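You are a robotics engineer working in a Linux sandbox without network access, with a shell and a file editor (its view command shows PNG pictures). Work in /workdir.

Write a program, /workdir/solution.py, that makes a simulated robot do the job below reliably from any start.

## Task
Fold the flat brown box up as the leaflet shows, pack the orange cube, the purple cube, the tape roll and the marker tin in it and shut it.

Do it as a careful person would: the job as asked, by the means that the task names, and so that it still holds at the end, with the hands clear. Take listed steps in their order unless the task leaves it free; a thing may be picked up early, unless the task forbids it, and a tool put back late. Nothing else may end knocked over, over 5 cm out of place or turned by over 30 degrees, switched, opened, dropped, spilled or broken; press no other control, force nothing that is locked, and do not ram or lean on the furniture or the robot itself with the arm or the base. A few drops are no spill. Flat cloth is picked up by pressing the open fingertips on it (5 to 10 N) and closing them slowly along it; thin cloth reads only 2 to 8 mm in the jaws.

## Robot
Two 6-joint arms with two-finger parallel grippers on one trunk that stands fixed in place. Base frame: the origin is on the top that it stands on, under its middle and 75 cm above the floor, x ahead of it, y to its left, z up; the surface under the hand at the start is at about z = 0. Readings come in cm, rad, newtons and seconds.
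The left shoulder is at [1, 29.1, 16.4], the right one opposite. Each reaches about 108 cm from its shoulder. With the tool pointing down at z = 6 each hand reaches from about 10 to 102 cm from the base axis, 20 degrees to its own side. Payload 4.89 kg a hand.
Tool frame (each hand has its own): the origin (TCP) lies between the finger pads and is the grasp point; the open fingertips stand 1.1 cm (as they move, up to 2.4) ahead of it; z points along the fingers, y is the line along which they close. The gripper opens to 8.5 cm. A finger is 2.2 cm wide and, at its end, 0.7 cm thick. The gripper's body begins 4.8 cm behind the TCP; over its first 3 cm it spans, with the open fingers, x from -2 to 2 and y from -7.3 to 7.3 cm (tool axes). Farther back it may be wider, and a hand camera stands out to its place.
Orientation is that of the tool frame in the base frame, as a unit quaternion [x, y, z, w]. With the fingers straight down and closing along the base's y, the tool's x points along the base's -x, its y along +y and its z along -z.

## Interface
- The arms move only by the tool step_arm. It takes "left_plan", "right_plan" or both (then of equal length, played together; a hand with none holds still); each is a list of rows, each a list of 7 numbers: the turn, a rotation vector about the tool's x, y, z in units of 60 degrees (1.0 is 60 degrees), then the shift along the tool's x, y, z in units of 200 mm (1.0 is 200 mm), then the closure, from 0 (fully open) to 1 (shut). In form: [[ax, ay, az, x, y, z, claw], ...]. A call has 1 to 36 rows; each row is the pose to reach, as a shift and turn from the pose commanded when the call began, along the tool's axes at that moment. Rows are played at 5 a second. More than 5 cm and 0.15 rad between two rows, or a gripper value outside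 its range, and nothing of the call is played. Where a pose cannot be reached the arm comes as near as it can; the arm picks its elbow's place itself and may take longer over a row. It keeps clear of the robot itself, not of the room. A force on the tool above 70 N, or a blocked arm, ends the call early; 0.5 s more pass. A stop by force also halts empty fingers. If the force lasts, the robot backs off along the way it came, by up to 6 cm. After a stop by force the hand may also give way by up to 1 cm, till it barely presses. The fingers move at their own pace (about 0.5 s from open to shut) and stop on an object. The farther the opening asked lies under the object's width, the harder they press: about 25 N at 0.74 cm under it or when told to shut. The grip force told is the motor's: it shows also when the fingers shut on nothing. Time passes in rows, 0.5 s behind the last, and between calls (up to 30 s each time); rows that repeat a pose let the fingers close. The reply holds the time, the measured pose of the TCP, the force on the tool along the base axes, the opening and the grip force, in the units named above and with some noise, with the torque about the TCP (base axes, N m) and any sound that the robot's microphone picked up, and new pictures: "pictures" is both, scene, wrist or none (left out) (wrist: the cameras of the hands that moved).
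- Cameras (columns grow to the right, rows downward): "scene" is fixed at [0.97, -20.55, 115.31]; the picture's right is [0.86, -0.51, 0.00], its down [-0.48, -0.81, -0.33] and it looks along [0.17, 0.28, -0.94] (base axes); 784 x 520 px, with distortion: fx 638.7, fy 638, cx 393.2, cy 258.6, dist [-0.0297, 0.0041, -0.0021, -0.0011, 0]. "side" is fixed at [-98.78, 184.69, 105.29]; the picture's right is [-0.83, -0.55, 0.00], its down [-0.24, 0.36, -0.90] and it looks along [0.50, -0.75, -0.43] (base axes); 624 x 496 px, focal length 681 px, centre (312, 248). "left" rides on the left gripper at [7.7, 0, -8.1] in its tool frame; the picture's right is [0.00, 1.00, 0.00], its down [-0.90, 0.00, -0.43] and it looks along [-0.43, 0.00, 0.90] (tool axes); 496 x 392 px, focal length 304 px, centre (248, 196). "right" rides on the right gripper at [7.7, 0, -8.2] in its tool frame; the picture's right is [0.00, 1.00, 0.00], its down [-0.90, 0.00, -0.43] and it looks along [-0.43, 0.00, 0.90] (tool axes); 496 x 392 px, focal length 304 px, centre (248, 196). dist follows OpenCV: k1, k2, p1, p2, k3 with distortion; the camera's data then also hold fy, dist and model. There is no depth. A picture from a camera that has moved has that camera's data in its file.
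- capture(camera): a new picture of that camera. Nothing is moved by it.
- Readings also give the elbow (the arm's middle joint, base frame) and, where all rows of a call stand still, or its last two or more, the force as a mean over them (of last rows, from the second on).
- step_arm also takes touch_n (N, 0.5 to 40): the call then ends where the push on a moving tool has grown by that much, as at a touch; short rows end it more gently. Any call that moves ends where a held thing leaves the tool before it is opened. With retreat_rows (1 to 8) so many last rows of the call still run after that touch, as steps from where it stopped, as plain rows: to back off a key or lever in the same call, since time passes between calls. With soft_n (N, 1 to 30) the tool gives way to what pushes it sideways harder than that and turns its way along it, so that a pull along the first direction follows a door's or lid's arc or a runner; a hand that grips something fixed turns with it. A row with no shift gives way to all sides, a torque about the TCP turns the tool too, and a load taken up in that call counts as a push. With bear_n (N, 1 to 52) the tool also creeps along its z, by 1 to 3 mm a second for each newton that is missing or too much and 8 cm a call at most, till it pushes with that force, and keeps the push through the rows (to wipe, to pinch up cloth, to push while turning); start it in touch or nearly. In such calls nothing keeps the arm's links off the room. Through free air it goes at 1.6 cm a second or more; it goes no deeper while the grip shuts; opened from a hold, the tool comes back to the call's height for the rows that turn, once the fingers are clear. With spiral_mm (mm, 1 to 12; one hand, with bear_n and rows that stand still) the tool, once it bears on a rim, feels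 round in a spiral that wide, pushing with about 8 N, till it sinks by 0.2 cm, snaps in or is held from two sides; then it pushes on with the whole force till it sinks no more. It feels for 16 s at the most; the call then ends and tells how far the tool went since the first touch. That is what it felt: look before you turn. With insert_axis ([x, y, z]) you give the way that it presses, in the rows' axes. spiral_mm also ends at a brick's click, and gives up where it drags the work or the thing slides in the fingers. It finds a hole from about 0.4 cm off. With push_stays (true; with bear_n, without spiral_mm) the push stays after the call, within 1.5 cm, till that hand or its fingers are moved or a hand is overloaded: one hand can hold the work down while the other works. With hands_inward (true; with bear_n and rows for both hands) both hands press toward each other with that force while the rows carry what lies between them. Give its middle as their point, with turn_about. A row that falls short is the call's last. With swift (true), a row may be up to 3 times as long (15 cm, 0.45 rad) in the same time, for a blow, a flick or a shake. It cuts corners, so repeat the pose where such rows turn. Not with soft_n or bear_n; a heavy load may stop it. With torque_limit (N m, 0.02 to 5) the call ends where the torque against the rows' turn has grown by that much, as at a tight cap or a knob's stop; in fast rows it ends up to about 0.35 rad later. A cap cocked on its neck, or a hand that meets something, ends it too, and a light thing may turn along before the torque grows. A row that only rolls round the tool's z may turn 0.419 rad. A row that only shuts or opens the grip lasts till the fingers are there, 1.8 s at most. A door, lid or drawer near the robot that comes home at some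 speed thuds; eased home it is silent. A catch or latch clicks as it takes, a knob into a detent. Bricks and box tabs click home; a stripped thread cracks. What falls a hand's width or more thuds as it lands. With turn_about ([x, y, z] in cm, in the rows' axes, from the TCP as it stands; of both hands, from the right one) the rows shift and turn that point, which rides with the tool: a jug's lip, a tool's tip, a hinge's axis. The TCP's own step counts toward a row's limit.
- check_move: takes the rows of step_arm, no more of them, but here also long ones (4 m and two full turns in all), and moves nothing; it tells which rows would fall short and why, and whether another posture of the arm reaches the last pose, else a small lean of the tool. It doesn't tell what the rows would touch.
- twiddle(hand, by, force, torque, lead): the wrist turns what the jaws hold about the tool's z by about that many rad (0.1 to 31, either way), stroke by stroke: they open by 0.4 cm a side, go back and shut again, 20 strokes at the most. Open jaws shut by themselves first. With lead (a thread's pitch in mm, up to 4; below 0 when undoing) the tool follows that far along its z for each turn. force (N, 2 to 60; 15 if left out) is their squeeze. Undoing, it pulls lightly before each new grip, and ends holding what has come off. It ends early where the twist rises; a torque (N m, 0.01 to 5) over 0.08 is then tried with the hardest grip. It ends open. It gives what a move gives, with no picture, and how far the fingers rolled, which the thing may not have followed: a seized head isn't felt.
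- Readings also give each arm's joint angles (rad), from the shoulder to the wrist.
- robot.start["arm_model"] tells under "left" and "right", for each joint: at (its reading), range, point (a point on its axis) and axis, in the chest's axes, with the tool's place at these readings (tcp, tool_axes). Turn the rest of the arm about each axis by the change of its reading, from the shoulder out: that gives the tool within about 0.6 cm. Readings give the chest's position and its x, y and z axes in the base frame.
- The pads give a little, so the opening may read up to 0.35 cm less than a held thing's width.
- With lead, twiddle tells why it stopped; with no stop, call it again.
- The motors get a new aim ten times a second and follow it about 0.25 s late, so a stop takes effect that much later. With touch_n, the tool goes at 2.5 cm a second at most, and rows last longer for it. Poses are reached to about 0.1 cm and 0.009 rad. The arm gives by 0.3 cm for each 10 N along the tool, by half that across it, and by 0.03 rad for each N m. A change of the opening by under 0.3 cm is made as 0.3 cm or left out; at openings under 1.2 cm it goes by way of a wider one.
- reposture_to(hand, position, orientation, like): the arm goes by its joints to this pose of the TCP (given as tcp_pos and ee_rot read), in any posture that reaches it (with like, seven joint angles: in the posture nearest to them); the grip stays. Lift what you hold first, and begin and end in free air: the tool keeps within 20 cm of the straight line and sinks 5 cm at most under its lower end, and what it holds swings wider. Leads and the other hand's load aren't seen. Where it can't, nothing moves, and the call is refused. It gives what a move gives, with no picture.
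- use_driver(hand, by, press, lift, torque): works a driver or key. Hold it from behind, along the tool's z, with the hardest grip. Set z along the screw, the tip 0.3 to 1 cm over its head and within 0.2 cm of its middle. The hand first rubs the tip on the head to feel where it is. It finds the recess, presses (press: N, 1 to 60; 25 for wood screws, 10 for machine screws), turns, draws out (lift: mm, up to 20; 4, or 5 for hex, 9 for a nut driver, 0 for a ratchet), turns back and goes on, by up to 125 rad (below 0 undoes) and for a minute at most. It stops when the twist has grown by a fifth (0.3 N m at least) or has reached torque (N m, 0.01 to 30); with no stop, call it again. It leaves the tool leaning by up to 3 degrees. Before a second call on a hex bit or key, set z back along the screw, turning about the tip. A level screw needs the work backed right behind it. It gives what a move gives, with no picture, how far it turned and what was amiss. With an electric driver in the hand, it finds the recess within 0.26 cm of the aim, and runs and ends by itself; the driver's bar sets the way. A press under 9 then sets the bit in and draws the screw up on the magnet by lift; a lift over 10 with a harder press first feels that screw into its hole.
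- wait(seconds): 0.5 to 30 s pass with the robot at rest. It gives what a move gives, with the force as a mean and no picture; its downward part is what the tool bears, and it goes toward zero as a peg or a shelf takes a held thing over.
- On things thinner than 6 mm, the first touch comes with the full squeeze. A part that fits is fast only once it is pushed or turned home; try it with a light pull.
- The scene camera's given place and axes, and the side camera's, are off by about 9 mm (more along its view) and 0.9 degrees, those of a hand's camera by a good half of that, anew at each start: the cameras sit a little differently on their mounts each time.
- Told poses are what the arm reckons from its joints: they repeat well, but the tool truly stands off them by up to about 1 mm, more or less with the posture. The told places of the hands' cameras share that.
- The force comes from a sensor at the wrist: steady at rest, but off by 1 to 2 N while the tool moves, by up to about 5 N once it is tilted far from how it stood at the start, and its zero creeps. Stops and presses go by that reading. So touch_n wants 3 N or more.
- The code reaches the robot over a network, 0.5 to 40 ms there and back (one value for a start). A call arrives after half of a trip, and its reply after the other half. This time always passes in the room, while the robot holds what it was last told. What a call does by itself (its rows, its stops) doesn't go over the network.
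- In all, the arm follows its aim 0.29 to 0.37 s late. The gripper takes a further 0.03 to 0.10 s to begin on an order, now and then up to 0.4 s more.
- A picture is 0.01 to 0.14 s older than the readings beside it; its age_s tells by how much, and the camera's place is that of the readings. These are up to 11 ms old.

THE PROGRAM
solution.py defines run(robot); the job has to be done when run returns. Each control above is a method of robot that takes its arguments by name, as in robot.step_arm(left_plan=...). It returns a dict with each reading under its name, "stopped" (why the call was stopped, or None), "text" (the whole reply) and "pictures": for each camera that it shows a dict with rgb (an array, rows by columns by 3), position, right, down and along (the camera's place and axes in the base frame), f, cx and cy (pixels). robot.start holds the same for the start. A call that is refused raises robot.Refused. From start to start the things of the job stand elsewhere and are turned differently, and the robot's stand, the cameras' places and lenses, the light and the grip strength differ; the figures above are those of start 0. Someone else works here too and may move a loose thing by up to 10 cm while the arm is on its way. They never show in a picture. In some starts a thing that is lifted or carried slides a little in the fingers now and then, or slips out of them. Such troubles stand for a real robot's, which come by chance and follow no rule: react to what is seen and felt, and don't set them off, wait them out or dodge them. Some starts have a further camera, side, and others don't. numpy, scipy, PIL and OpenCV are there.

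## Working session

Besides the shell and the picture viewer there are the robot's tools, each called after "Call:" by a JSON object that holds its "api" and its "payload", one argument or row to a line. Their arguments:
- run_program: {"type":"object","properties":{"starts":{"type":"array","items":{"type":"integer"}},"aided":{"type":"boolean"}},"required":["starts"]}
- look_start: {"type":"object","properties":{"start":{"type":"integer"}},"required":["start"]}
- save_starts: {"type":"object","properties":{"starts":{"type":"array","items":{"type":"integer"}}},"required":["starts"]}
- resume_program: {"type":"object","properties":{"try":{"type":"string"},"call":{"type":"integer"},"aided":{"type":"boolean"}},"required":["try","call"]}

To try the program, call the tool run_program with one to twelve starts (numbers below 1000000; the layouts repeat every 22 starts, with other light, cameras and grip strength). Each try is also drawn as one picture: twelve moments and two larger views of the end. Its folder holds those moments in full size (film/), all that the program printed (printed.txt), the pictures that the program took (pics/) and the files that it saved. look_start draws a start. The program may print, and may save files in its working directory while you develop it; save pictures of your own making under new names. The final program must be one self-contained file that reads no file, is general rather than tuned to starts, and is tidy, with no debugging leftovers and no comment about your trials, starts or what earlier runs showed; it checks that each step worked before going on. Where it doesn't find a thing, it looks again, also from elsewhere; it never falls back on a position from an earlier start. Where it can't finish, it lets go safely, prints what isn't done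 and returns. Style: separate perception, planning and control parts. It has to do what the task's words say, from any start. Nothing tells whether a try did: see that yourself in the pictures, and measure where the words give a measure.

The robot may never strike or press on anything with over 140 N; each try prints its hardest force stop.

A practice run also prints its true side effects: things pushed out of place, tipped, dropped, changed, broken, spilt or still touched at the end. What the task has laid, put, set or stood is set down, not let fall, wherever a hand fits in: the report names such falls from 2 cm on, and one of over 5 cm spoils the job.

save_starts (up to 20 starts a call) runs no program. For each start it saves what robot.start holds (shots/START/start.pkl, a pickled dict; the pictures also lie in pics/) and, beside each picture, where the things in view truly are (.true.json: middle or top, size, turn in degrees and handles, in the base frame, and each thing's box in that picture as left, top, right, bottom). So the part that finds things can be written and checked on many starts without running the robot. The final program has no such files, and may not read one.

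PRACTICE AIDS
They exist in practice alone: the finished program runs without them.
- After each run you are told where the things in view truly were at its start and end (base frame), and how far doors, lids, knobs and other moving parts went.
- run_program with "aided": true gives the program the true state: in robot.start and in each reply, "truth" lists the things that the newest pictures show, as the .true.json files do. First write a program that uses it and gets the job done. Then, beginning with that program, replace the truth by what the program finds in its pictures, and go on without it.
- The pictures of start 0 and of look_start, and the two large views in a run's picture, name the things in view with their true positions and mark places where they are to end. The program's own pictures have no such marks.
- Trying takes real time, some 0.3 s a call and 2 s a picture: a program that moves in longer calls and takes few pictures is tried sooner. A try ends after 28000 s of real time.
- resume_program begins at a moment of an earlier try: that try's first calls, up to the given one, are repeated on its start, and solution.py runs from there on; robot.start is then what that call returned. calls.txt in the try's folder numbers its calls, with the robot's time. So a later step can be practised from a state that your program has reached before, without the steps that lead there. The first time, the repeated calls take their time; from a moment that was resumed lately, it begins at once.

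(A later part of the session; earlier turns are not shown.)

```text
truly, at the start (base frame, cm): flat brown box middle [14.8, 20.1, 0.2], turned 6.0 degrees; orange cube middle [22.8, -24.4, 2.1], turned 152.0 degrees; flat brown box inside top [14.8, 20.3, 0.3], turned 6.0 degrees; purple cube middle [15.1, -19.0, 2.1], turned 140.0 degrees; marker tin middle [21.1, -10.4, 1.9], turned 145.0 degrees; blue marker box middle [71.5, -47.0, 3.4], turned -102.0 degrees; flat box leaflet middle [45.1, 23.4, 13.3], turned -87.0 degrees; violet test lamp middle [48.6, -38.6, 4.2], turned 142.0 degrees; test lamp switch middle [46.7, -41.1, 3.0], turned to 7.0 degrees (shut -7.0, open 7.0); tracker power switch middle [49.5, -55.0, 5.1], turned to -7.0 degrees (shut -7.0, open 7.0); mailer box lid middle [79.0, 5.3, 7.5], turned to -0.0 degrees (shut 0.0, open 125.0); log key middle [49.5, -60.0, 4.8], slid to -0.0 (shut 0.0, open 0.5); flat brown box right front ear middle [27.9, 8.9, 0.2], turned to -0.0 degrees (shut 90.0, open 0.0); flat brown box right side middle [26.7, 21.4, 0.2], turned to 0.0 degrees (shut 90.0, open 0.0); calibration key middle [49.5, -65.0, 4.8], slid to -0.0 (shut 0.0, open 0.5); large mailer box middle [82.2, 5.2, 4.1], turned -91.0 degrees
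truly, at the end (base frame, cm): flat brown box middle [20.7, 11.5, 0.2], turned 75.0 degrees; orange cube middle [22.9, 6.8, 2.0], turned -76.0 degrees; flat brown box inside top [20.5, 11.5, 0.3], turned 75.0 degrees; purple cube middle [25.0, 14.1, 2.0], turned -61.0 degrees; tape roll middle [18.0, 16.2, 1.3], turned -90.0 degrees; marker tin middle [15.8, 8.8, 1.8], turned 61.0 degrees; flat brown box wall top middle [29.9, 8.9, 5.2], turned to 89.8 degrees (shut 90.0, open 0.0); flat brown box front wall middle [30.2, 8.8, 2.7], turned to 89.4 degrees (shut 90.0, open 0.0); flat brown box inner wall middle [29.5, 9.0, 2.7], turned to 89.4 degrees (shut 90.0, open 0.0); flat brown box right front ear middle [31.6, 15.2, 2.7], turned to 89.6 degrees (shut 90.0, open 0.0); flat brown box lid flap middle [1.7, 16.7, 20.9], turned to 103.6 degrees (shut 90.0, open 0.0); flat brown box left side middle [18.1, 2.4, 2.7], turned to 89.2 degrees (shut 90.0, open 0.0); flat brown box left lid wing middle [2.7, 6.9, 13.2], turned to 84.3 degrees (shut 90.0, open 0.0); flat brown box right side middle [23.2, 20.6, 2.7], turned to 89.2 degrees (shut 90.0, open 0.0); flat box leaflet middle [45.1, 23.4, 13.3], turned -87.0 degrees; flat brown box lid middle [3.6, 16.2, 12.0], turned to 22.0 degrees (shut 90.0, open 0.0)
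truly, parts that move: test lamp switch turns from -7 (shut) to 7 (open) degrees: 7 at the start, 7 to 7 on the way, 7 at the end; tracker power switch turns from -7 (shut) to 7 (open) degrees: -7 at the start, -7 to -7 on the way, -7 at the end; mailer box lid turns from 0 (shut) to 125 (open) degrees: -0 at the start, -0 to -0 on the way, -0 at the end; log key slides from 0 (shut) to 5 (open) mm: -0 at the start, -0 to -0 on the way, -0 at the end; flat brown box right front ear turns from 90 (shut) to 0 (open) degrees: -0 at the start, -18.1 to 142.7 on the way, 89.6 at the end; flat brown box right side turns from 90 (shut) to 0 (open) degrees: 0 at the start, 0 to 142.7 on the way, 89.2 at the end; calibration key slides from 0 (shut) to 5 (open) mm: -0 at the start, -0 to -0 on the way, -0 at the end; flat brown box right back ear turns from 90 (shut) to 0 (open) degrees: 0 at the start, -18.1 to 148 on the way, 89.3 at the end
RETRY the right hand's move ended early (stopped in row 4 (right hand): the held thing left the tool; the commanded pose is now the measured one)
RETRY the lid is caught
RETRY the lid is caught
RETRY the lid is caught
RETRY the lid is caught
Stopped, because shut: the lid is caught. Not done: shut the box
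real 1556.2644622325897

start 27: the program ran to its end; ended at 1215 s after 508 calls; force stops 0; side effects: none; picture: runs/093_start27/film.png
truly, at the start (base frame, cm): flat brown box middle [12.0, 17.7, 0.2], turned -13.0 degrees; orange cube middle [17.5, -17.6, 2.1], turned 7.0 degrees; flat brown box inside top [12.0, 17.9, 0.3], turned -13.0 degrees; purple cube middle [26.9, -17.6, 2.1], turned -5.0 degrees; tape roll middle [17.4, -28.1, 1.4], turned 0.0 degrees; marker tin middle [26.8, -28.1, 1.9], turned 0.0 degrees; flat box leaflet middle [51.5, 13.9, 13.3], turned -88.0 degrees; mailer box lid middle [79.0, 0.3, 7.5], turned to -0.0 degrees (shut 0.0, open 125.0); large mailer box middle [82.2, 0.2, 4.1], turned -91.0 degrees; tracker power switch middle [49.5, -60.0, 5.1], turned to -7.0 degrees (shut -7.0, open 7.0); test lamp switch middle [46.7, -46.1, 3.0], turned to 7.0 degrees (shut -7.0, open 7.0); violet test lamp middle [48.6, -43.6, 4.2], turned 142.0 degrees; blue marker box middle [71.5, -52.0, 3.4], turned -102.0 degrees; log key middle [49.5, -65.0, 4.8], slid to -0.0 (shut 0.0, open 0.5); calibration key middle [49.5, -70.0, 4.8], slid to -0.0 (shut 0.0, open 0.5); record key middle [49.5, -75.0, 4.8], slid to -0.0 (shut 0.0, open 0.5)
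truly, at the end (base frame, cm): flat brown box middle [28.7, 14.9, 0.2], turned 85.0 degrees; orange cube middle [24.7, 11.6, 2.0], turned 129.0 degrees; flat brown box inside top [28.5, 15.0, 0.3], turned 85.0 degrees; purple cube middle [32.8, 11.5, 2.0], turned 129.0 degrees; tape roll middle [25.3, 18.9, 1.3], turned 80.0 degrees; marker tin middle [32.8, 18.1, 1.8], turned 97.0 degrees; flat brown box wall top middle [38.2, 14.1, 5.2], turned to 87.4 degrees (shut 90.0, open 0.0); flat brown box lid flap middle [9.6, 16.7, 21.1], turned to 103.6 degrees (shut 90.0, open 0.0); flat box leaflet middle [51.5, 13.9, 13.3], turned -88.0 degrees; flat brown box front wall middle [38.5, 14.0, 2.7], turned to 89.4 degrees (shut 90.0, open 0.0); flat brown box inner wall middle [37.8, 14.1, 2.7], turned to 91.8 degrees (shut 90.0, open 0.0); flat brown box left front ear middle [37.6, 7.6, 2.7], turned to 89.6 degrees (shut 90.0, open 0.0); flat brown box right front ear middle [38.8, 20.5, 2.7], turned to 89.6 degrees (shut 90.0, open 0.0); flat brown box left side middle [27.8, 5.5, 2.7], turned to 89.1 degrees (shut 90.0, open 0.0); flat brown box lid middle [11.3, 16.6, 12.2], turned to 23.1 degrees (shut 90.0, open 0.0); flat brown box left lid wing middle [12.1, 7.3, 13.3], turned to 84.8 degrees (shut 90.0, open 0.0)
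truly, parts that move: mailer box lid turns from 0 (shut) to 125 (open) degrees: -0 at the start, -0 to -0 on the way, -0 at the end; tracker power switch turns from -7 (shut) to 7 (open) degrees: -7 at the start, -7 to -7 on the way, -7 at the end; test lamp switch turns from -7 (shut) to 7 (open) degrees: 7 at the start, 7 to 7 on the way, 7 at the end; log key slides from 0 (shut) to 5 (open) mm: -0 at the start, -0 to -0 on the way, -0 at the end; calibration key slides from 0 (shut) to 5 (open) mm: -0 at the start, -0 to -0 on the way, -0 at the end; record key slides from 0 (shut) to 5 (open) mm: -0 at the start, -0 to -0 on the way, -0 at the end; flat brown box right back ear turns from 90 (shut) to 0 (open) degrees: 0 at the start, -19.3 to 148.7 on the way, 86.6 at the end; flat brown box right side turns from 90 (shut) to 0 (open) degrees: 0 at the start, 0 to 143.1 on the way, 89 at the end
RETRY the right hand's move ended early (stopped in row 6 (right hand): the held thing left the tool; the commanded pose is now the measured one)
RETRY the lid is caught
RETRY the lid is caught
RETRY the lid is caught
RETRY the lid is caught
Stopped, because shut: the lid is caught. Not done: shut the box
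real 1453.2805533409119

start 29: the program ran to its end; ended at 603 s after 267 calls; force stops 0; side effects: none; picture: runs/093_start29/film.png
truly, at the start (base frame, cm): flat brown box middle [8.7, -21.5, 0.2], turned -16.0 degrees; orange cube middle [5.0, -70.9, 2.1], turned 72.0 degrees; flat brown box inside top [8.7, -21.3, 0.3], turned -16.0 degrees; purple cube middle [9.0, -62.4, 2.1], turned 60.0 degrees; tape roll middle [14.5, -75.4, 1.4], turned 65.0 degrees; marker tin middle [18.5, -66.9, 1.9], turned 65.0 degrees; goods tray middle [11.9, -69.0, 0.7], turned 65.0 degrees; small white box middle [48.1, 10.1, 3.4], turned -90.0 degrees; flat box leaflet middle [44.6, -21.9, 13.3], turned -71.0 degrees; test lamp switch middle [41.7, -86.1, 3.0], turned to 7.0 degrees (shut -7.0, open 7.0); flat brown box right lid wing middle [26.1, -0.9, 0.2], turned to 0.0 degrees (shut 90.0, open 0.0); violet test lamp middle [43.6, -83.6, 4.2], turned 142.0 degrees; flat brown box right back ear middle [23.6, -13.0, 0.2], turned to 0.0 degrees (shut 90.0, open 0.0); tracker power switch middle [44.5, -100.0, 5.1], turned to -7.0 degrees (shut -7.0, open 7.0); flat brown box lid flap middle [18.8, 12.9, 0.2], turned to 0.0 degrees (shut 90.0, open 0.0); flat brown box lid middle [15.6, 1.9, 0.2], turned to 0.0 degrees (shut 90.0, open 0.0)
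truly, at the end (base frame, cm): flat brown box middle [11.9, 15.1, 0.2], turned 65.0 degrees; orange cube middle [5.0, -70.9, 2.1], turned 72.0 degrees; flat brown box inside top [11.7, 15.2, 0.3], turned 65.0 degrees; purple cube middle [9.0, -62.4, 2.1], turned 60.0 degrees; tape roll middle [14.5, -75.4, 1.4], turned 65.0 degrees; marker tin middle [18.5, -66.9, 1.9], turned 65.0 degrees; flat brown box left side middle [7.9, 6.6, 2.7], turned to 89.5 degrees (shut 90.0, open 0.0); flat brown box left back ear middle [0.0, 13.3, 2.7], turned to 82.0 degrees (shut 90.0, open 0.0); flat brown box wall top middle [20.6, 11.0, 5.2], turned to 91.0 degrees (shut 90.0, open 0.0); flat brown box right back ear middle [5.6, 25.4, 2.7], turned to 80.7 degrees (shut 90.0, open 0.0); flat brown box lid middle [-10.2, 25.4, 0.2], turned to -0.0 degrees (shut 90.0, open 0.0); flat brown box left front ear middle [17.8, 5.2, 2.7], turned to 89.6 degrees (shut 90.0, open 0.0); flat brown box inner wall middle [20.2, 11.2, 2.7], turned to 88.2 degrees (shut 90.0, open 0.0); flat brown box right side middle [15.9, 23.6, 2.7], turned to 89.5 degrees (shut 90.0, open 0.0); flat brown box front wall middle [20.9, 10.9, 2.7], turned to 89.4 degrees (shut 90.0, open 0.0); flat brown box back wall middle [0.6, 20.4, 0.2], turned to 0.0 degrees (shut 90.0, open 0.0)
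truly, parts that move: test lamp switch turns from -7 (shut) to 7 (open) degrees: 7 at the start, 7 to 7 on the way, 7 at the end; flat brown box right lid wing turns from 90 (shut) to 0 (open) degrees: 0 at the start, 0 to 0.1 on the way, 0.1 at the end; flat brown box right back ear turns from 90 (shut) to 0 (open) degrees: 0 at the start, -22.1 to 143.9 on the way, 80.7 at the end; tracker power switch turns from -7 (shut) to 7 (open) degrees: -7 at the start, -7 to -7 on the way, -7 at the end; flat brown box lid flap turns from 90 (shut) to 0 (open) degrees: 0 at the start, 0 to 0 on the way, -0 at the end; flat brown box lid turns from 90 (shut) to 0 (open) degrees: 0 at the start, -0.2 to 0.1 on the way, -0 at the end; log key slides from 0 (shut) to 5 (open) mm: -0 at the start, -0 to -0 on the way, -0 at the end; table scale tare button slides from 0 (shut) to 2 (open) mm: -0 at the start, -0 to -0 on the way, -0 at the end
RETRY the left hand has no free way to its work
RETRY the left hand has no free way to its work
RETRY the left hand has no free way to its work
RETRY the left hand has no free way to its work
Stopped, because flap: the left hand has no free way to its work. Not done: fold its lid; pack the goods; shut the box
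real 661.7670195102692

start 32: the program ran to its end; ended at 1204 s after 525 calls; force stops 0; side effects: none; picture: runs/093_start32/film.png
truly, at the start (base frame, cm): flat brown box middle [14.0, 23.5, 0.2], turned 14.0 degrees; orange cube middle [30.3, -19.7, 2.1], turned -104.0 degrees; flat brown box inside top [13.9, 23.7, 0.3], turned 14.0 degrees; purple cube middle [27.0, -28.5, 2.1], turned -116.0 degrees; tape roll middle [20.5, -16.0, 1.4], turned -111.0 degrees; marker tin middle [17.2, -24.8, 1.9], turned -111.0 degrees; flat box leaflet middle [47.7, 15.4, 13.3], turned -93.0 degrees; violet test lamp middle [48.6, -38.6, 4.2], turned 142.0 degrees; test lamp switch middle [46.7, -41.1, 3.0], turned to 7.0 degrees (shut -7.0, open 7.0); mailer box lid middle [79.0, 5.3, 7.5], turned to -0.0 degrees (shut 0.0, open 125.0); tracker power switch middle [49.5, -55.0, 5.1], turned to -7.0 degrees (shut -7.0, open 7.0); blue marker box middle [71.5, -47.0, 3.4], turned -102.0 degrees; log key middle [49.5, -60.0, 4.8], slid to -0.0 (shut 0.0, open 0.5); large mailer box middle [82.2, 5.2, 4.1], turned -91.0 degrees; flat brown box right front ear middle [28.5, 14.3, 0.2], turned to -0.0 degrees (shut 90.0, open 0.0); calibration key middle [49.5, -65.0, 4.8], slid to -0.0 (shut 0.0, open 0.5)
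truly, at the end (base frame, cm): flat brown box middle [21.7, 9.4, 0.2], turned 66.0 degrees; orange cube middle [23.3, 4.6, 2.0], turned -69.0 degrees; flat brown box inside top [21.5, 9.5, 0.3], turned 66.0 degrees; purple cube middle [26.3, 11.4, 2.0], turned 21.0 degrees; tape roll middle [19.8, 14.4, 1.3], turned -39.0 degrees; marker tin middle [16.6, 7.6, 1.8], turned 72.0 degrees; flat brown box wall top middle [30.4, 5.5, 5.2], turned to 86.7 degrees (shut 90.0, open 0.0); flat brown box front wall middle [30.7, 5.3, 2.7], turned to 89.4 degrees (shut 90.0, open 0.0); flat brown box inner wall middle [30.1, 5.6, 2.7], turned to 92.5 degrees (shut 90.0, open 0.0); flat brown box left front ear middle [27.7, -0.5, 2.7], turned to 89.6 degrees (shut 90.0, open 0.0); flat brown box right front ear middle [33.1, 11.4, 2.7], turned to 89.6 degrees (shut 90.0, open 0.0); flat brown box lid flap middle [3.8, 17.4, 20.9], turned to 103.6 degrees (shut 90.0, open 0.0); flat brown box left side middle [17.8, 0.8, 2.7], turned to 89.0 degrees (shut 90.0, open 0.0); flat box leaflet middle [47.7, 15.4, 13.3], turned -93.0 degrees; flat brown box right side middle [25.5, 18.0, 2.7], turned to 89.0 degrees (shut 90.0, open 0.0); flat brown box left lid wing middle [3.3, 7.6, 13.2], turned to 84.4 degrees (shut 90.0, open 0.0)
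truly, parts that move: test lamp switch turns from -7 (shut) to 7 (open) degrees: 7 at the start, 7 to 7 on the way, 7 at the end; mailer box lid turns from 0 (shut) to 125 (open) degrees: -0 at the start, -0 to -0 on the way, -0 at the end; tracker power switch turns from -7 (shut) to 7 (open) degrees: -7 at the start, -7 to -7 on the way, -7 at the end; log key slides from 0 (shut) to 5 (open) mm: -0 at the start, -0 to -0 on the way, -0 at the end; flat brown box right front ear turns from 90 (shut) to 0 (open) degrees: -0 at the start, -21.4 to 144.3 on the way, 89.6 at the end; calibration key slides from 0 (shut) to 5 (open) mm: -0 at the start, -0 to -0 on the way, -0 at the end; record key slides from 0 (shut) to 5 (open) mm: -0 at the start, -0 to -0 on the way, -0 at the end; flat brown box right side turns from 90 (shut) to 0 (open) degrees: 0 at the start, 0 to 143.9 on the way, 89 at the end
RETRY the marker tin is no longer where it was seen
RETRY the lid is caught
RETRY the lid is caught
RETRY the lid is caught
RETRY the lid is caught
Stopped, because shut: the lid is caught. Not done: shut the box
real 1511.4395616054535

start 34: the program ran to its end; ended at 1173 s after 497 calls; force stops 0; side effects: none; picture: runs/093_start34/film.png
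truly, at the start (base frame, cm): flat brown box middle [18.9, 22.6, 0.2], turned -29.0 degrees; orange cube middle [19.5, -12.9, 2.1], turned 20.0 degrees; flat brown box inside top [18.9, 22.8, 0.3], turned -29.0 degrees; purple cube middle [28.7, -10.7, 2.1], turned 8.0 degrees; tape roll middle [22.0, -23.1, 1.4], turned 13.0 degrees; marker tin middle [31.1, -20.9, 1.9], turned 13.0 degrees; flat box leaflet middle [53.3, 21.9, 13.3], turned -99.0 degrees; violet test lamp middle [48.6, -38.6, 4.2], turned 142.0 degrees; test lamp switch middle [46.7, -41.1, 3.0], turned to 7.0 degrees (shut -7.0, open 7.0); blue marker box middle [71.5, -47.0, 3.4], turned -102.0 degrees; mailer box lid middle [79.0, 5.3, 7.5], turned to -0.0 degrees (shut 0.0, open 125.0); small white box middle [53.1, 55.1, 3.4], turned -90.0 degrees; flat brown box right lid wing middle [40.3, 39.0, 0.2], turned to 0.0 degrees (shut 90.0, open 0.0); flat brown box right back ear middle [35.3, 27.8, 0.2], turned to 0.0 degrees (shut 90.0, open 0.0); large mailer box middle [82.2, 5.2, 4.1], turned -91.0 degrees; tracker power switch middle [49.5, -55.0, 5.1], turned to -7.0 degrees (shut -7.0, open 7.0)
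truly, at the end (base frame, cm): flat brown box middle [25.5, 15.0, 0.2], turned 85.0 degrees; orange cube middle [29.1, 10.9, 2.0], turned 130.0 degrees; tape roll middle [22.2, 19.2, 1.3], turned -34.0 degrees; flat brown box lid flap middle [33.5, 14.3, 7.6], turned to 103.3 degrees (shut 90.0, open 0.0); flat brown box lid middle [24.4, 15.1, 7.4], turned to 79.9 degrees (shut 90.0, open 0.0); flat brown box right lid wing middle [26.1, 24.0, 5.6], turned to 87.8 degrees (shut 90.0, open 0.0); flat brown box left lid wing middle [23.8, 4.2, 7.4], turned to 3.5 degrees (shut 90.0, open 0.0); flat brown box wall top middle [35.1, 14.1, 5.2], turned to 91.1 degrees (shut 90.0, open 0.0); flat brown box right side middle [26.4, 24.4, 2.7], turned to 89.8 degrees (shut 90.0, open 0.0); flat brown box right front ear middle [35.7, 20.6, 2.7], turned to 89.6 degrees (shut 90.0, open 0.0); flat brown box left front ear middle [34.5, 7.7, 2.7], turned to 89.6 degrees (shut 90.0, open 0.0); flat brown box inner wall middle [34.7, 14.2, 2.7], turned to 88.1 degrees (shut 90.0, open 0.0); flat brown box front wall middle [35.4, 14.1, 2.7], turned to 89.4 degrees (shut 90.0, open 0.0); flat brown box left side middle [24.7, 5.6, 2.7], turned to 89.2 degrees (shut 90.0, open 0.0); flat brown box right back ear middle [16.6, 22.5, 2.7], turned to 89.4 degrees (shut 90.0, open 0.0); flat box leaflet middle [53.3, 21.9, 13.3], turned -99.0 degrees
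truly, parts that move: test lamp switch turns from -7 (shut) to 7 (open) degrees: 7 at the start, 7 to 7 on the way, 7 at the end; mailer box lid turns from 0 (shut) to 125 (open) degrees: -0 at the start, -0 to -0 on the way, -0 at the end; flat brown box right lid wing turns from 90 (shut) to 0 (open) degrees: 0 at the start, 0 to 148.3 on the way, 87.8 at the end; flat brown box right back ear turns from 90 (shut) to 0 (open) degrees: 0 at the start, -23.1 to 150.7 on the way, 89.4 at the end; tracker power switch turns from -7 (shut) to 7 (open) degrees: -7 at the start, -7 to -7 on the way, -7 at the end; flat brown box right side turns from 90 (shut) to 0 (open) degrees: 0 at the start, 0 to 144.5 on the way, 89.8 at the end; flat brown box back wall turns from 90 (shut) to 0 (open) degrees: -0 at the start, -2 to 86.1 on the way, 86.1 at the end; flat brown box lid turns from 90 (shut) to 0 (open) degrees: 0 at the start, -3.4 to 114.1 on the way, 79.9 at the end
RETRY there is no place with room for the right wing
RETRY the lid is caught
RETRY the box is not seen as it should be
Stopped, because the box is not seen as it should be. Not done: shut the box
real 1342.05051612854

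start 36: the program ran to its end; ended at 1270 s after 540 calls; force stops 0; side effects: none; picture: runs/093_start36/film.png
truly, at the start (base frame, cm): flat brown box middle [19.0, 16.0, 0.2], turned 18.0 degrees; orange cube middle [25.2, -19.3, 2.1], turned -87.0 degrees; flat brown box inside top [19.0, 16.2, 0.3], turned 18.0 degrees; purple cube middle [24.5, -28.7, 2.1], turned -99.0 degrees; tape roll middle [14.8, -18.5, 1.4], turned -94.0 degrees; marker tin middle [14.1, -27.9, 1.9], turned -94.0 degrees; tracker power switch middle [49.5, -55.0, 5.1], turned to -7.0 degrees (shut -7.0, open 7.0); log key middle [49.5, -60.0, 4.8], slid to -0.0 (shut 0.0, open 0.5); calibration key middle [49.5, -65.0, 4.8], slid to -0.0 (shut 0.0, open 0.5); flat box leaflet middle [49.1, 17.1, 13.3], turned -76.0 degrees; record key middle [49.5, -70.0, 4.8], slid to -0.0 (shut 0.0, open 0.5); blue marker box middle [71.5, -47.0, 3.4], turned -102.0 degrees; test lamp switch middle [46.7, -41.1, 3.0], turned to 7.0 degrees (shut -7.0, open 7.0); violet test lamp middle [48.6, -38.6, 4.2], turned 142.0 degrees; flat brown box right front ear middle [34.2, 7.8, 0.2], turned to -0.0 degrees (shut 90.0, open 0.0); flat brown box right side middle [30.4, 19.7, 0.2], turned to 0.0 degrees (shut 90.0, open 0.0)
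truly, at the end (base frame, cm): flat brown box middle [25.3, 10.3, 0.2], turned 76.0 degrees; orange cube middle [27.8, 5.8, 2.0], turned 15.0 degrees; flat brown box inside top [25.2, 10.3, 0.3], turned 76.0 degrees; purple cube middle [29.7, 13.3, 2.0], turned 31.0 degrees; tape roll middle [20.5, 7.5, 1.3], turned -116.0 degrees; marker tin middle [22.2, 15.0, 1.8], turned -117.0 degrees; flat brown box wall top middle [34.6, 7.9, 5.2], turned to 89.1 degrees (shut 90.0, open 0.0); flat brown box front wall middle [35.0, 7.9, 2.7], turned to 89.4 degrees (shut 90.0, open 0.0); flat brown box inner wall middle [34.3, 8.0, 2.7], turned to 90.1 degrees (shut 90.0, open 0.0); flat brown box left front ear middle [33.1, 1.6, 2.7], turned to 89.6 degrees (shut 90.0, open 0.0); flat brown box right front ear middle [36.2, 14.3, 2.7], turned to 89.6 degrees (shut 90.0, open 0.0); flat brown box lid flap middle [6.2, 15.1, 20.9], turned to 103.6 degrees (shut 90.0, open 0.0); flat box leaflet middle [49.1, 17.1, 13.3], turned -76.0 degrees; flat brown box left side middle [23.0, 1.1, 2.7], turned to 89.2 degrees (shut 90.0, open 0.0); flat brown box left lid wing middle [7.5, 5.3, 13.2], turned to 84.7 degrees (shut 90.0, open 0.0); flat brown box right side middle [27.6, 19.4, 2.7], turned to 89.1 degrees (shut 90.0, open 0.0)
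truly, parts that move: tracker power switch turns from -7 (shut) to 7 (open) degrees: -7 at the start, -7 to -7 on the way, -7 at the end; log key slides from 0 (shut) to 5 (open) mm: -0 at the start, -0 to -0 on the way, -0 at the end; calibration key slides from 0 (shut) to 5 (open) mm: -0 at the start, -0 to -0 on the way, -0 at the end; record key slides from 0 (shut) to 5 (open) mm: -0 at the start, -0 to -0 on the way, -0 at the end; test lamp switch turns from -7 (shut) to 7 (open) degrees: 7 at the start, 7 to 7 on the way, 7 at the end; flat brown box right front ear turns from 90 (shut) to 0 (open) degrees: -0 at the start, -21.5 to 145.2 on the way, 89.6 at the end; flat brown box right side turns from 90 (shut) to 0 (open) degrees: 0 at the start, 0 to 143.9 on the way, 89.1 at the end; flat brown box right back ear turns from 90 (shut) to 0 (open) degrees: 0 at the start, -21.5 to 147.8 on the way, 89.4 at the end
RETRY the fingers do not pass the orange cube
RETRY the lid is caught
RETRY the lid is caught
RETRY the lid is caught
RETRY the lid is caught
Stopped, because shut: the lid is caught. Not done: shut the box
real 1407.7066130638123

start 38: the program ran to its end; ended at 1130 s after 482 calls; force stops 0; side effects: none; picture: runs/093_start38/film.png
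truly, at the start (base frame, cm): flat brown box middle [14.6, 21.9, 0.2], turned 26.0 degrees; orange cube middle [6.4, -26.3, 2.1], turned 95.0 degrees; flat brown box inside top [14.6, 22.1, 0.3], turned 26.0 degrees; purple cube middle [6.8, -16.9, 2.1], turned 83.0 degrees; tape roll middle [16.9, -26.7, 1.4], turned 88.0 degrees; marker tin middle [17.3, -17.3, 1.9], turned 88.0 degrees; mailer box lid middle [79.0, 5.3, 7.5], turned to -0.0 degrees (shut 0.0, open 125.0); flat box leaflet middle [46.7, 18.7, 13.3], turned -77.0 degrees; large mailer box middle [82.2, 5.2, 4.1], turned -91.0 degrees; record key middle [49.5, -70.0, 4.8], slid to -0.0 (shut 0.0, open 0.5); calibration key middle [49.5, -65.0, 4.8], slid to -0.0 (shut 0.0, open 0.5); log key middle [49.5, -60.0, 4.8], slid to -0.0 (shut 0.0, open 0.5); tracker power switch middle [49.5, -55.0, 5.1], turned to -7.0 degrees (shut -7.0, open 7.0); flat brown box right front ear middle [30.8, 15.8, 0.2], turned to -0.0 degrees (shut 90.0, open 0.0); test lamp switch middle [46.7, -41.1, 3.0], turned to 7.0 degrees (shut -7.0, open 7.0); violet test lamp middle [48.6, -38.6, 4.2], turned 142.0 degrees
truly, at the end (base frame, cm): flat brown box middle [13.8, 16.1, 0.2], turned -100.0 degrees; orange cube middle [10.9, 20.4, 2.0], turned -85.0 degrees; flat brown box inside top [14.0, 16.1, 0.3], turned -100.0 degrees; purple cube middle [18.2, 19.0, 2.0], turned 110.0 degrees; tape roll middle [16.8, 11.7, 1.3], turned 140.0 degrees; marker tin middle [9.7, 13.0, 1.8], turned -178.0 degrees; flat brown box wall top middle [4.4, 17.8, 5.2], turned to 90.4 degrees (shut 90.0, open 0.0); flat brown box front wall middle [4.1, 17.8, 2.7], turned to 89.4 degrees (shut 90.0, open 0.0); flat brown box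 inner wall middle [4.8, 17.7, 2.7], turned to 88.8 degrees (shut 90.0, open 0.0); flat brown box lid flap middle [5.6, 17.6, 2.5], turned to 103.3 degrees (shut 90.0, open 0.0); flat brown box left front ear middle [5.5, 24.2, 2.7], turned to 89.6 degrees (shut 90.0, open 0.0); flat brown box lid middle [14.3, 16.0, 4.8], turned to 91.9 degrees (shut 90.0, open 0.0); flat brown box right lid wing middle [12.5, 7.2, 2.8], turned to 87.9 degrees (shut 90.0, open 0.0); flat brown box right side middle [12.2, 6.8, 2.7], turned to 89.5 degrees (shut 90.0, open 0.0); flat brown box left lid wing middle [15.6, 24.9, 2.8], turned to 87.9 degrees (shut 90.0, open 0.0); flat brown box left side middle [15.5, 25.4, 2.7], turned to 89.5 degrees (shut 90.0, open 0.0)
truly, parts that move: mailer box lid turns from 0 (shut) to 125 (open) degrees: -0 at the start, -0 to -0 on the way, -0 at the end; record key slides from 0 (shut) to 5 (open) mm: -0 at the start, -0 to -0 on the way, -0 at the end; calibration key slides from 0 (shut) to 5 (open) mm: -0 at the start, -0 to -0 on the way, -0 at the end; log key slides from 0 (shut) to 5 (open) mm: -0 at the start, -0 to -0 on the way, -0 at the end; tracker power switch turns from -7 (shut) to 7 (open) degrees: -7 at the start, -7 to -7 on the way, -7 at the end; flat brown box right front ear turns from 90 (shut) to 0 (open) degrees: -0 at the start, -25.8 to 146.7 on the way, 89.6 at the end; test lamp switch turns from -7 (shut) to 7 (open) degrees: 7 at the start, 7 to 7 on the way, 7 at the end; flat brown box right side turns from 90 (shut) to 0 (open) degrees: 0 at the start, 0 to 145.5 on the way, 89.5 at the end
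RETRY the marker tin is no longer where it was seen
RETRY the marker tin is no longer where it was seen
The box is folded, packed and shut.
real 1314.1483545303345

start 39: the program ran to its end; ended at 1129 s after 461 calls; force stops 0; side effects: none; picture: runs/093_start39/film.png
truly, at the start (base frame, cm): flat brown box middle [13.3, -19.8, 0.2], turned -19.0 degrees; orange cube middle [10.8, -65.5, 2.1], turned 38.0 degrees; flat brown box inside top [13.4, -19.7, 0.3], turned -19.0 degrees; purple cube middle [18.8, -60.6, 2.1], turned 26.0 degrees; tape roll middle [16.2, -74.5, 1.4], turned 31.0 degrees; marker tin middle [24.2, -69.6, 1.9], turned 31.0 degrees; test lamp switch middle [41.7, -86.1, 3.0], turned to 7.0 degrees (shut -7.0, open 7.0); violet test lamp middle [43.6, -83.6, 4.2], turned 142.0 degrees; goods tray middle [17.6, -67.8, 0.7], turned 31.0 degrees; flat box leaflet middle [45.7, -20.7, 13.3], turned -87.0 degrees; tracker power switch middle [44.5, -100.0, 5.1], turned to -7.0 degrees (shut -7.0, open 7.0); flat brown box right lid wing middle [31.7, -0.1, 0.2], turned to 0.0 degrees (shut 90.0, open 0.0); small white box middle [48.1, 10.1, 3.4], turned -90.0 degrees; flat brown box right back ear middle [28.6, -12.0, 0.2], turned to 0.0 degrees (shut 90.0, open 0.0); log key middle [44.5, -105.0, 4.8], slid to -0.0 (shut 0.0, open 0.5); flat brown box lid middle [21.2, 3.2, 0.2], turned to 0.0 degrees (shut 90.0, open 0.0)
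truly, at the end (base frame, cm): flat brown box middle [21.0, -6.9, 0.2], turned 15.0 degrees; orange cube middle [16.5, -4.3, 2.0], turned -105.0 degrees; flat brown box inside top [21.0, -6.8, 0.3], turned 15.0 degrees; tape roll middle [23.8, -2.2, 1.3], turned -167.0 degrees; marker tin middle [25.6, -9.4, 1.8], turned -90.0 degrees; flat brown box wall top middle [23.5, -16.2, 5.2], turned to 86.9 degrees (shut 90.0, open 0.0); flat brown box front wall middle [23.6, -16.5, 2.7], turned to 89.4 degrees (shut 90.0, open 0.0); flat brown box inner wall middle [23.4, -15.9, 2.7], turned to 92.2 degrees (shut 90.0, open 0.0); flat brown box right front ear middle [29.8, -14.5, 2.7], turned to 89.6 degrees (shut 90.0, open 0.0); flat brown box lid flap middle [23.2, -15.0, 2.5], turned to 103.3 degrees (shut 90.0, open 0.0); flat brown box left front ear middle [17.2, -17.9, 2.7], turned to 89.6 degrees (shut 90.0, open 0.0); flat brown box lid middle [20.9, -6.5, 4.8], turned to 91.8 degrees (shut 90.0, open 0.0); flat brown box right lid wing middle [29.7, -4.4, 2.8], turned to 87.9 degrees (shut 90.0, open 0.0); flat brown box right side middle [30.1, -4.5, 2.7], turned to 89.5 degrees (shut 90.0, open 0.0); flat box leaflet middle [45.7, -20.7, 13.3], turned -87.0 degrees; flat brown box left lid wing middle [12.2, -9.1, 2.8], turned to 87.9 degrees (shut 90.0, open 0.0)
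truly, parts that move: test lamp switch turns from -7 (shut) to 7 (open) degrees: 7 at the start, 7 to 7 on the way, 7 at the end; tracker power switch turns from -7 (shut) to 7 (open) degrees: -7 at the start, -7 to -7 on the way, -7 at the end; flat brown box right lid wing turns from 90 (shut) to 0 (open) degrees: 0 at the start, 0 to 147.8 on the way, 87.9 at the end; flat brown box right back ear turns from 90 (shut) to 0 (open) degrees: 0 at the start, -17.3 to 143.9 on the way, 90 at the end; log key slides from 0 (shut) to 5 (open) mm: -0 at the start, -0 to -0 on the way, -0 at the end; flat brown box lid turns from 90 (shut) to 0 (open) degrees: 0 at the start, -3.1 to 115.8 on the way, 91.8 at the end; calibration key slides from 0 (shut) to 5 (open) mm: -0 at the start, -0 to -0 on the way, -0 at the end; record key slides from 0 (shut) to 5 (open) mm: -0 at the start, -0 to -0 on the way, -0 at the end
The box is folded, packed and shut.
real 1341.550458908081

start 41: the program ran to its end; ended at 1169 s after 509 calls; force stops 0; side effects: none; picture: runs/093_start41/film.png
truly, at the start (base frame, cm): flat brown box middle [18.4, 19.6, 0.2], turned -5.0 degrees; orange cube middle [15.0, -26.0, 2.1], turned 110.0 degrees; flat brown box inside top [18.4, 19.8, 0.3], turned -5.0 degrees; purple cube middle [12.9, -16.8, 2.1], turned 98.0 degrees; tape roll middle [25.2, -23.7, 1.4], turned 103.0 degrees; marker tin middle [23.2, -14.5, 1.9], turned 103.0 degrees; flat box leaflet middle [46.7, 18.6, 13.3], turned -83.0 degrees; violet test lamp middle [48.6, -38.6, 4.2], turned 142.0 degrees; test lamp switch middle [46.7, -41.1, 3.0], turned to 7.0 degrees (shut -7.0, open 7.0); blue marker box middle [71.5, -47.0, 3.4],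 turned -102.0 degrees; tracker power switch middle [49.5, -55.0, 5.1], turned to -7.0 degrees (shut -7.0, open 7.0); mailer box lid middle [79.0, 5.3, 7.5], turned to -0.0 degrees (shut 0.0, open 125.0); log key middle [49.5, -60.0, 4.8], slid to -0.0 (shut 0.0, open 0.5); large mailer box middle [82.2, 5.2, 4.1], turned -91.0 degrees; flat brown box right side middle [30.2, 18.6, 0.2], turned to 0.0 degrees (shut 90.0, open 0.0); flat brown box right front ear middle [29.2, 6.1, 0.2], turned to -0.0 degrees (shut 90.0, open 0.0)
truly, at the end (base frame, cm): flat brown box middle [24.9, 11.2, 0.2], turned 76.0 degrees; orange cube middle [20.2, 8.5, 2.0], turned 105.0 degrees; flat brown box inside top [24.7, 11.2, 0.3], turned 76.0 degrees; purple cube middle [27.2, 6.5, 2.0], turned -149.0 degrees; tape roll middle [29.2, 13.8, 1.3], turned -61.0 degrees; marker tin middle [21.9, 15.7, 1.8], turned 88.0 degrees; flat brown box wall top middle [34.2, 8.8, 5.2], turned to 87.6 degrees (shut 90.0, open 0.0); flat brown box front wall middle [34.5, 8.7, 2.7], turned to 89.4 degrees (shut 90.0, open 0.0); flat brown box inner wall middle [33.8, 8.9, 2.7], turned to 91.6 degrees (shut 90.0, open 0.0); flat brown box left front ear middle [32.5, 2.5, 2.7], turned to 89.6 degrees (shut 90.0, open 0.0); flat brown box lid flap middle [5.9, 16.0, 21.0], turned to 103.6 degrees (shut 90.0, open 0.0); flat box leaflet middle [46.9, 18.7, 13.3], turned -83.0 degrees; flat brown box left side middle [22.5, 2.0, 2.7], turned to 89.1 degrees (shut 90.0, open 0.0); flat brown box left lid wing middle [7.1, 6.3, 13.2], turned to 83.9 degrees (shut 90.0, open 0.0); flat brown box right side middle [27.2, 20.3, 2.7], turned to 89.0 degrees (shut 90.0, open 0.0); flat brown box lid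 middle [7.8, 15.6, 12.1], turned to 22.4 degrees (shut 90.0, open 0.0)
truly, parts that move: test lamp switch turns from -7 (shut) to 7 (open) degrees: 7 at the start, 7 to 7 on the way, 7 at the end; tracker power switch turns from -7 (shut) to 7 (open) degrees: -7 at the start, -7 to -7 on the way, -7 at the end; mailer box lid turns from 0 (shut) to 125 (open) degrees: -0 at the start, -0 to -0 on the way, -0 at the end; log key slides from 0 (shut) to 5 (open) mm: -0 at the start, -0 to -0 on the way, -0 at the end; flat brown box right side turns from 90 (shut) to 0 (open) degrees: 0 at the start, 0 to 144.4 on the way, 89 at the end; flat brown box right front ear turns from 90 (shut) to 0 (open) degrees: -0 at the start, -22.9 to 141 on the way, 89.6 at the end; flat brown box right back ear turns from 90 (shut) to 0 (open) degrees: 0 at the start, -22.9 to 146.2 on the way, 89.3 at the end; flat brown box back wall turns from 90 (shut) to 0 (open) degrees: -0 at the start, -1.7 to 89.6 on the way, 68.3 at the end
RETRY the left hand has no free way to its work
RETRY the lid is caught
RETRY the lid is caught
RETRY the lid is caught
RETRY the lid is caught
Stopped, because shut: the lid is caught. Not done: shut the box
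real 1383.9219281673431
```

```bash
cd /workdir; for s in 20 38 39 23 26 27; do echo "== $s"; awk '/^plan shut/{c++} c>=1 && c<=2' runs/093_start$s/debug.txt | grep -v "confirm \|view\|= find" | cut -c1-170; done
```

```text
== 20
plan shut left 1.4 1.2 off 2 z [-0.  -0.2 -1. ] t 991
      T confirm_box err=(0.0, 0.2, 1, 0)
   push [ 1.9 14.1  5.4] F [-0.5 -0.2 -0.6] w 0.0 call 431
      T push back=53.2 err=(0.0, 0.2, 1, 0) lid=44.2
   push [ 1.9 11.6  7.8] F [ 0.   1.2 -0.7] w 0.0 call 433
      T push LBE=88.0 RBE=88.0 back=68.8 err=(0.0, 0.2, 1, 0) lid=40.4
   push [1.8 8.  8.3] F [-0.4  1.4 -0.4] w 0.0 call 435
      T push back=85.3 err=(0.0, 0.2, 1, 0) lid=49.3
   push [1.9 5.  7.8] F [-0.5  1.1  0. ] w 0.0 call 437
      T push RBE=90.0 Rwing=87.2 back=90.5 err=(0.0, 0.2, 1, 0) lid=64.2
   push [ 1.8 -5.1  5.4] F [ 0.6 -0.   1.3] w 0.0 call 439
      T push Lwing=87.8 err=(0.0, 0.2, 1, 0) lid=90.0
   shut [ 1.8 -5.1  5. ] F [-0.9  0.3 -0.1] w 0.0 call 442
      T shut err=(0.0, 0.2, 1, 0) lid=91.9
   fit 0.95 0.96 77.5 {'back': 90, 'lid': 90}
      T find_box err=(0.1, 0.1, 0, 0)
The box is folded, packed and shut.
real 1251.5703580379486
== 38
plan shut right 1.5 1.3 off 2 z [-0.  -0.2 -1. ] t 1071
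      T confirm_box err=(0.1, -0.1, 1, 0)
   push [ 2.1 14.   5.4] F [-0.2  0.4  0.9] w 0.0 call 466
      T push back=53.3 err=(0.1, 0.0, 1, 0) lid=44.9
   push [ 2.1 11.5  7.8] F [0.3 1.4 0.4] w 0.0 call 468
      T push LBE=88.1 RBE=88.3 back=70.3 err=(0.1, 0.1, 1, 0) lid=40.3
   push [2.1 7.8 8.4] F [0.  1.7 0.3] w 0.0 call 470
      T push Rwing=86.2 back=85.2 err=(0.1, 0.1, 1, 0) lid=50.6
   push [2.1 4.9 7.8] F [0.1 0.7 0.6] w 0.0 call 472
      T push RBE=90.0 back=90.5 err=(0.1, 0.1, 1, 0) lid=64.4
   push [ 2.2 -5.2  5.4] F [-0.5  0.1  1.2] w 0.0 call 474
      T push Lwing=87.8 Rwing=87.9 err=(0.1, 0.1, 1, 0) lid=89.9
   shut [ 2.2 -5.1  5. ] F [-0.1 -0.3  1.1] w 0.0 call 477
      T shut err=(0.1, 0.1, 1, 0) lid=91.9
   fit 1.0 0.95 100.5 {'back': 89, 'lid': 89}
      T find_box err=(0.0, 0.1, 0, 0)
The box is folded, packed and shut.
real 1314.1483545303345
== 39
plan shut left 1.5 1.3 off 2 z [-0.  -0.2 -1. ] t 1074
      T confirm_box err=(0.1, 0.2, 0, 0)
   push [ 2.1 14.1  5.4] F [ 0.4 -0.6  0.6] w 0.0 call 445
      T push back=53.5 err=(0.1, 0.2, 0, 0) lid=44.3
   push [ 2.  11.6  7.8] F [ 0.1 -0.4  0.6] w 0.0 call 447
      T push LBE=88.0 RBE=88.1 back=68.9 err=(0.1, 0.2, 0, 0) lid=40.6
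   push [2.1 7.9 8.4] F [0.3 0.4 0.6] w 0.0 call 449
      T push back=85.7 err=(0.1, 0.2, 0, 0) lid=49.4
   push [2.1 5.  7.7] F [ 0.7 -0.2  0.5] w 0.0 call 451
      T push RBE=90.0 Rwing=87.4 back=90.5 err=(0.1, 0.2, 0, 0) lid=64.8
   push [ 2.1 -5.1  5.3] F [ 1.1 -0.1  2.5] w 0.0 call 453
      T push Lwing=87.8 err=(0.1, 0.2, 0, 0) lid=90.2
   shut [ 2.1 -5.1  5. ] F [ 0.6 -1.1  1.3] w 0.0 call 456
      T shut err=(0.1, 0.2, 0, 0) lid=91.8
   fit 1.0 0.96 87.5 {'back': 90, 'lid': 90}
      T find_box err=(0.1, -0.1, 0, 0)
The box is folded, packed and shut.
real 1341.550458908081
== 23
plan shut left 1.5 1.3 off -2 z [-0.  -0.2 -1. ] t 1036
      T confirm_box err=(-0.1, -0.0, 0, 0)
   push [-1.9 14.1  5.4] F [0.4 0.8 0.5] w 0.0 call 473
      T push back=53.3 err=(-0.1, 0.1, 0, 0) lid=44.7
   push [-2.  11.6  7.9] F [1.  1.5 0.2] w 0.0 call 475
      T push LBE=88.2 RBE=88.2 back=68.9 err=(-0.1, 0.1, 0, 0) lid=40.7
   push [-1.9  8.1  8.4] F [0.2 8.9 4. ] w 0.0 call 477
      T push back=84.8 err=(-0.1, 0.5, 0, 0) lid=46.1
RETRY the lid is caught
   fit 1.0 0.85 113.5 {'back': 43, 'lid': 23}
      T find_box LBE=86.0 RBE=85.5 err=(0.1, -0.0, 0, 0)
plan shut left 1.5 1.3 off -2 z [-0.  -0.2 -1. ] t 1074
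      T confirm_box err=(-0.1, 0.1, 0, 0) lid=23.0
   push [-2.  14.2  5.3] F [0.3 0.6 0.4] w 0.0 call 490
      T push back=53.0 err=(-0.1, 0.2, 0, 0) lid=44.9
   push [-2.  11.7  7.8] F [0.7 1.2 0.6] w 0.0 call 492
      T push LBE=88.0 RBE=87.9 back=68.1 err=(-0.1, 0.2, 0, 0) lid=41.4
   push [-2.1  8.2  8.4] F [0.1 9.4 3.9] w 0.0 call 494
      T push back=83.5 err=(-0.0, 0.6, 0, 0) inner=91.7 lid=47.1
RETRY the lid is caught
   fit 1.0 0.85 114.5 {'back': 44, 'lid': 22}
      T find_box LBE=85.6 RBE=85.4 err=(0.0, -0.0, 0, 0)
== 26
plan shut left 1.2 0.6 off -2 z [ 0.2 -0.2 -0.9] t 1106
      T confirm_box err=(-0.2, 0.0, 0, 0)
   push [-1.9 14.1  5.4] F [-0.1 -0.1  1.3] w 0.0 call 473
      T push RBE=87.3 back=53.6 err=(-0.2, 0.0, 0, 0) lid=43.3
   push [-1.6 11.7  7.9] F [-0.5 -0.   1.1] w 0.0 call 475
      T push LBE=88.1 back=69.2 err=(-0.2, 0.2, 0, 0) lid=38.8
   push [-1.5  8.   8.5] F [-0.1  6.   2.8] w 0.0 call 477
      T push RBE=89.3 back=84.8 err=(-0.2, 0.4, 0, 0) lid=45.9
RETRY the lid is caught
   fit 0.99 0.89 129.5 {'back': 42, 'lid': 22}
      T find_box err=(-0.0, -0.0, 0, 0)
plan shut left 1.3 0.7 off -2 z [ 0.2 -0.2 -0.9] t 1143
      T confirm_box err=(0.0, -0.0, 0, 0) lid=21.9
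   push [-1.9 14.1  5.4] F [0.3 0.3 0.8] w 0.0 call 491
      T push RBE=86.8 Rwing=77.7 back=53.7 err=(0.0, -0.0, 0, 0) lid=43.6
   push [-1.6 11.6  7.9] F [ 0.3 -0.7  1.2] w 0.0 call 493
      T push back=69.9 err=(-0.1, 0.2, 0, 0) lid=39.4
   push [-1.4  8.   8.5] F [0.4 5.8 2.1] w 0.0 call 495
      T push RBE=89.2 back=84.9 err=(-0.0, 0.5, 0, 0) lid=45.9
RETRY the lid is caught
   fit 0.99 0.89 128.0 {'back': 42, 'lid': 22}
      T find_box err=(-0.1, -0.0, 0, 0)
== 27
plan shut left 1.4 1.2 off 2 z [-0.  -0.2 -1. ] t 1043
      T confirm_box err=(-0.0, -0.1, 0, 0)
   push [ 2.  14.   5.4] F [0.6 0.9 1.1] w 0.0 call 436
      T push back=53.9 err=(-0.0, -0.0, 0, 0) lid=45.1
   push [ 2.  11.6  7.9] F [0.3 1.9 0.7] w 0.0 call 438
      T push LBE=88.1 RBE=88.2 back=69.9 err=(-0.0, 0.2, 1, 0) lid=39.7
   push [1.9 8.  8.4] F [0.4 8.8 3.5] w 0.0 call 440
      T push Rwing=80.4 back=85.2 err=(-0.0, 0.5, 1, 0) lid=45.8
RETRY the lid is caught
   fit 1.0 0.9 90.5 {'back': 43, 'lid': 23}
      T find_box Rwing=77.8 err=(0.1, -0.2, 0, 0)
  move to [27. 15.] 85.0 for shut 1.5
      T confirm_box LBE=85.6 back=43.0 err=(0.2, -0.2, 0, 0) lid=23.1
   fit 1.0 0.91 106.0 {}
      T find_box RBE=85.4 err=(0.0, -0.2, 0, 0)
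plan shut left 1.3 1.1 off -2 z [-0.  -0.2 -1. ] t 1104
      T confirm_box err=(-0.0, 0.1, 0, 0)
   push [-2.  14.1  5.4] F [-0.3  1.1  1. ] w 0.0 call 463
      T push back=52.9 err=(0.0, 0.2, 0, 0) lid=44.7
   push [-2.  11.6  7.8] F [-0.6  1.7  0.8] w 0.0 call 465
      T push LBE=88.0 RBE=87.9 back=68.4 err=(0.0, 0.2, 0, 0) lid=40.9
   push [-2.   8.   8.4] F [-0.1  7.1  3.3] w 0.0 call 467
      T push back=85.1 err=(0.0, 0.6, 0, 0) lid=45.8
RETRY the lid is caught
   fit 1.0 0.91 110.0 {'back': 43, 'lid': 23}
      T find_box err=(0.1, -0.2, 0, 0) lid=23.1
```

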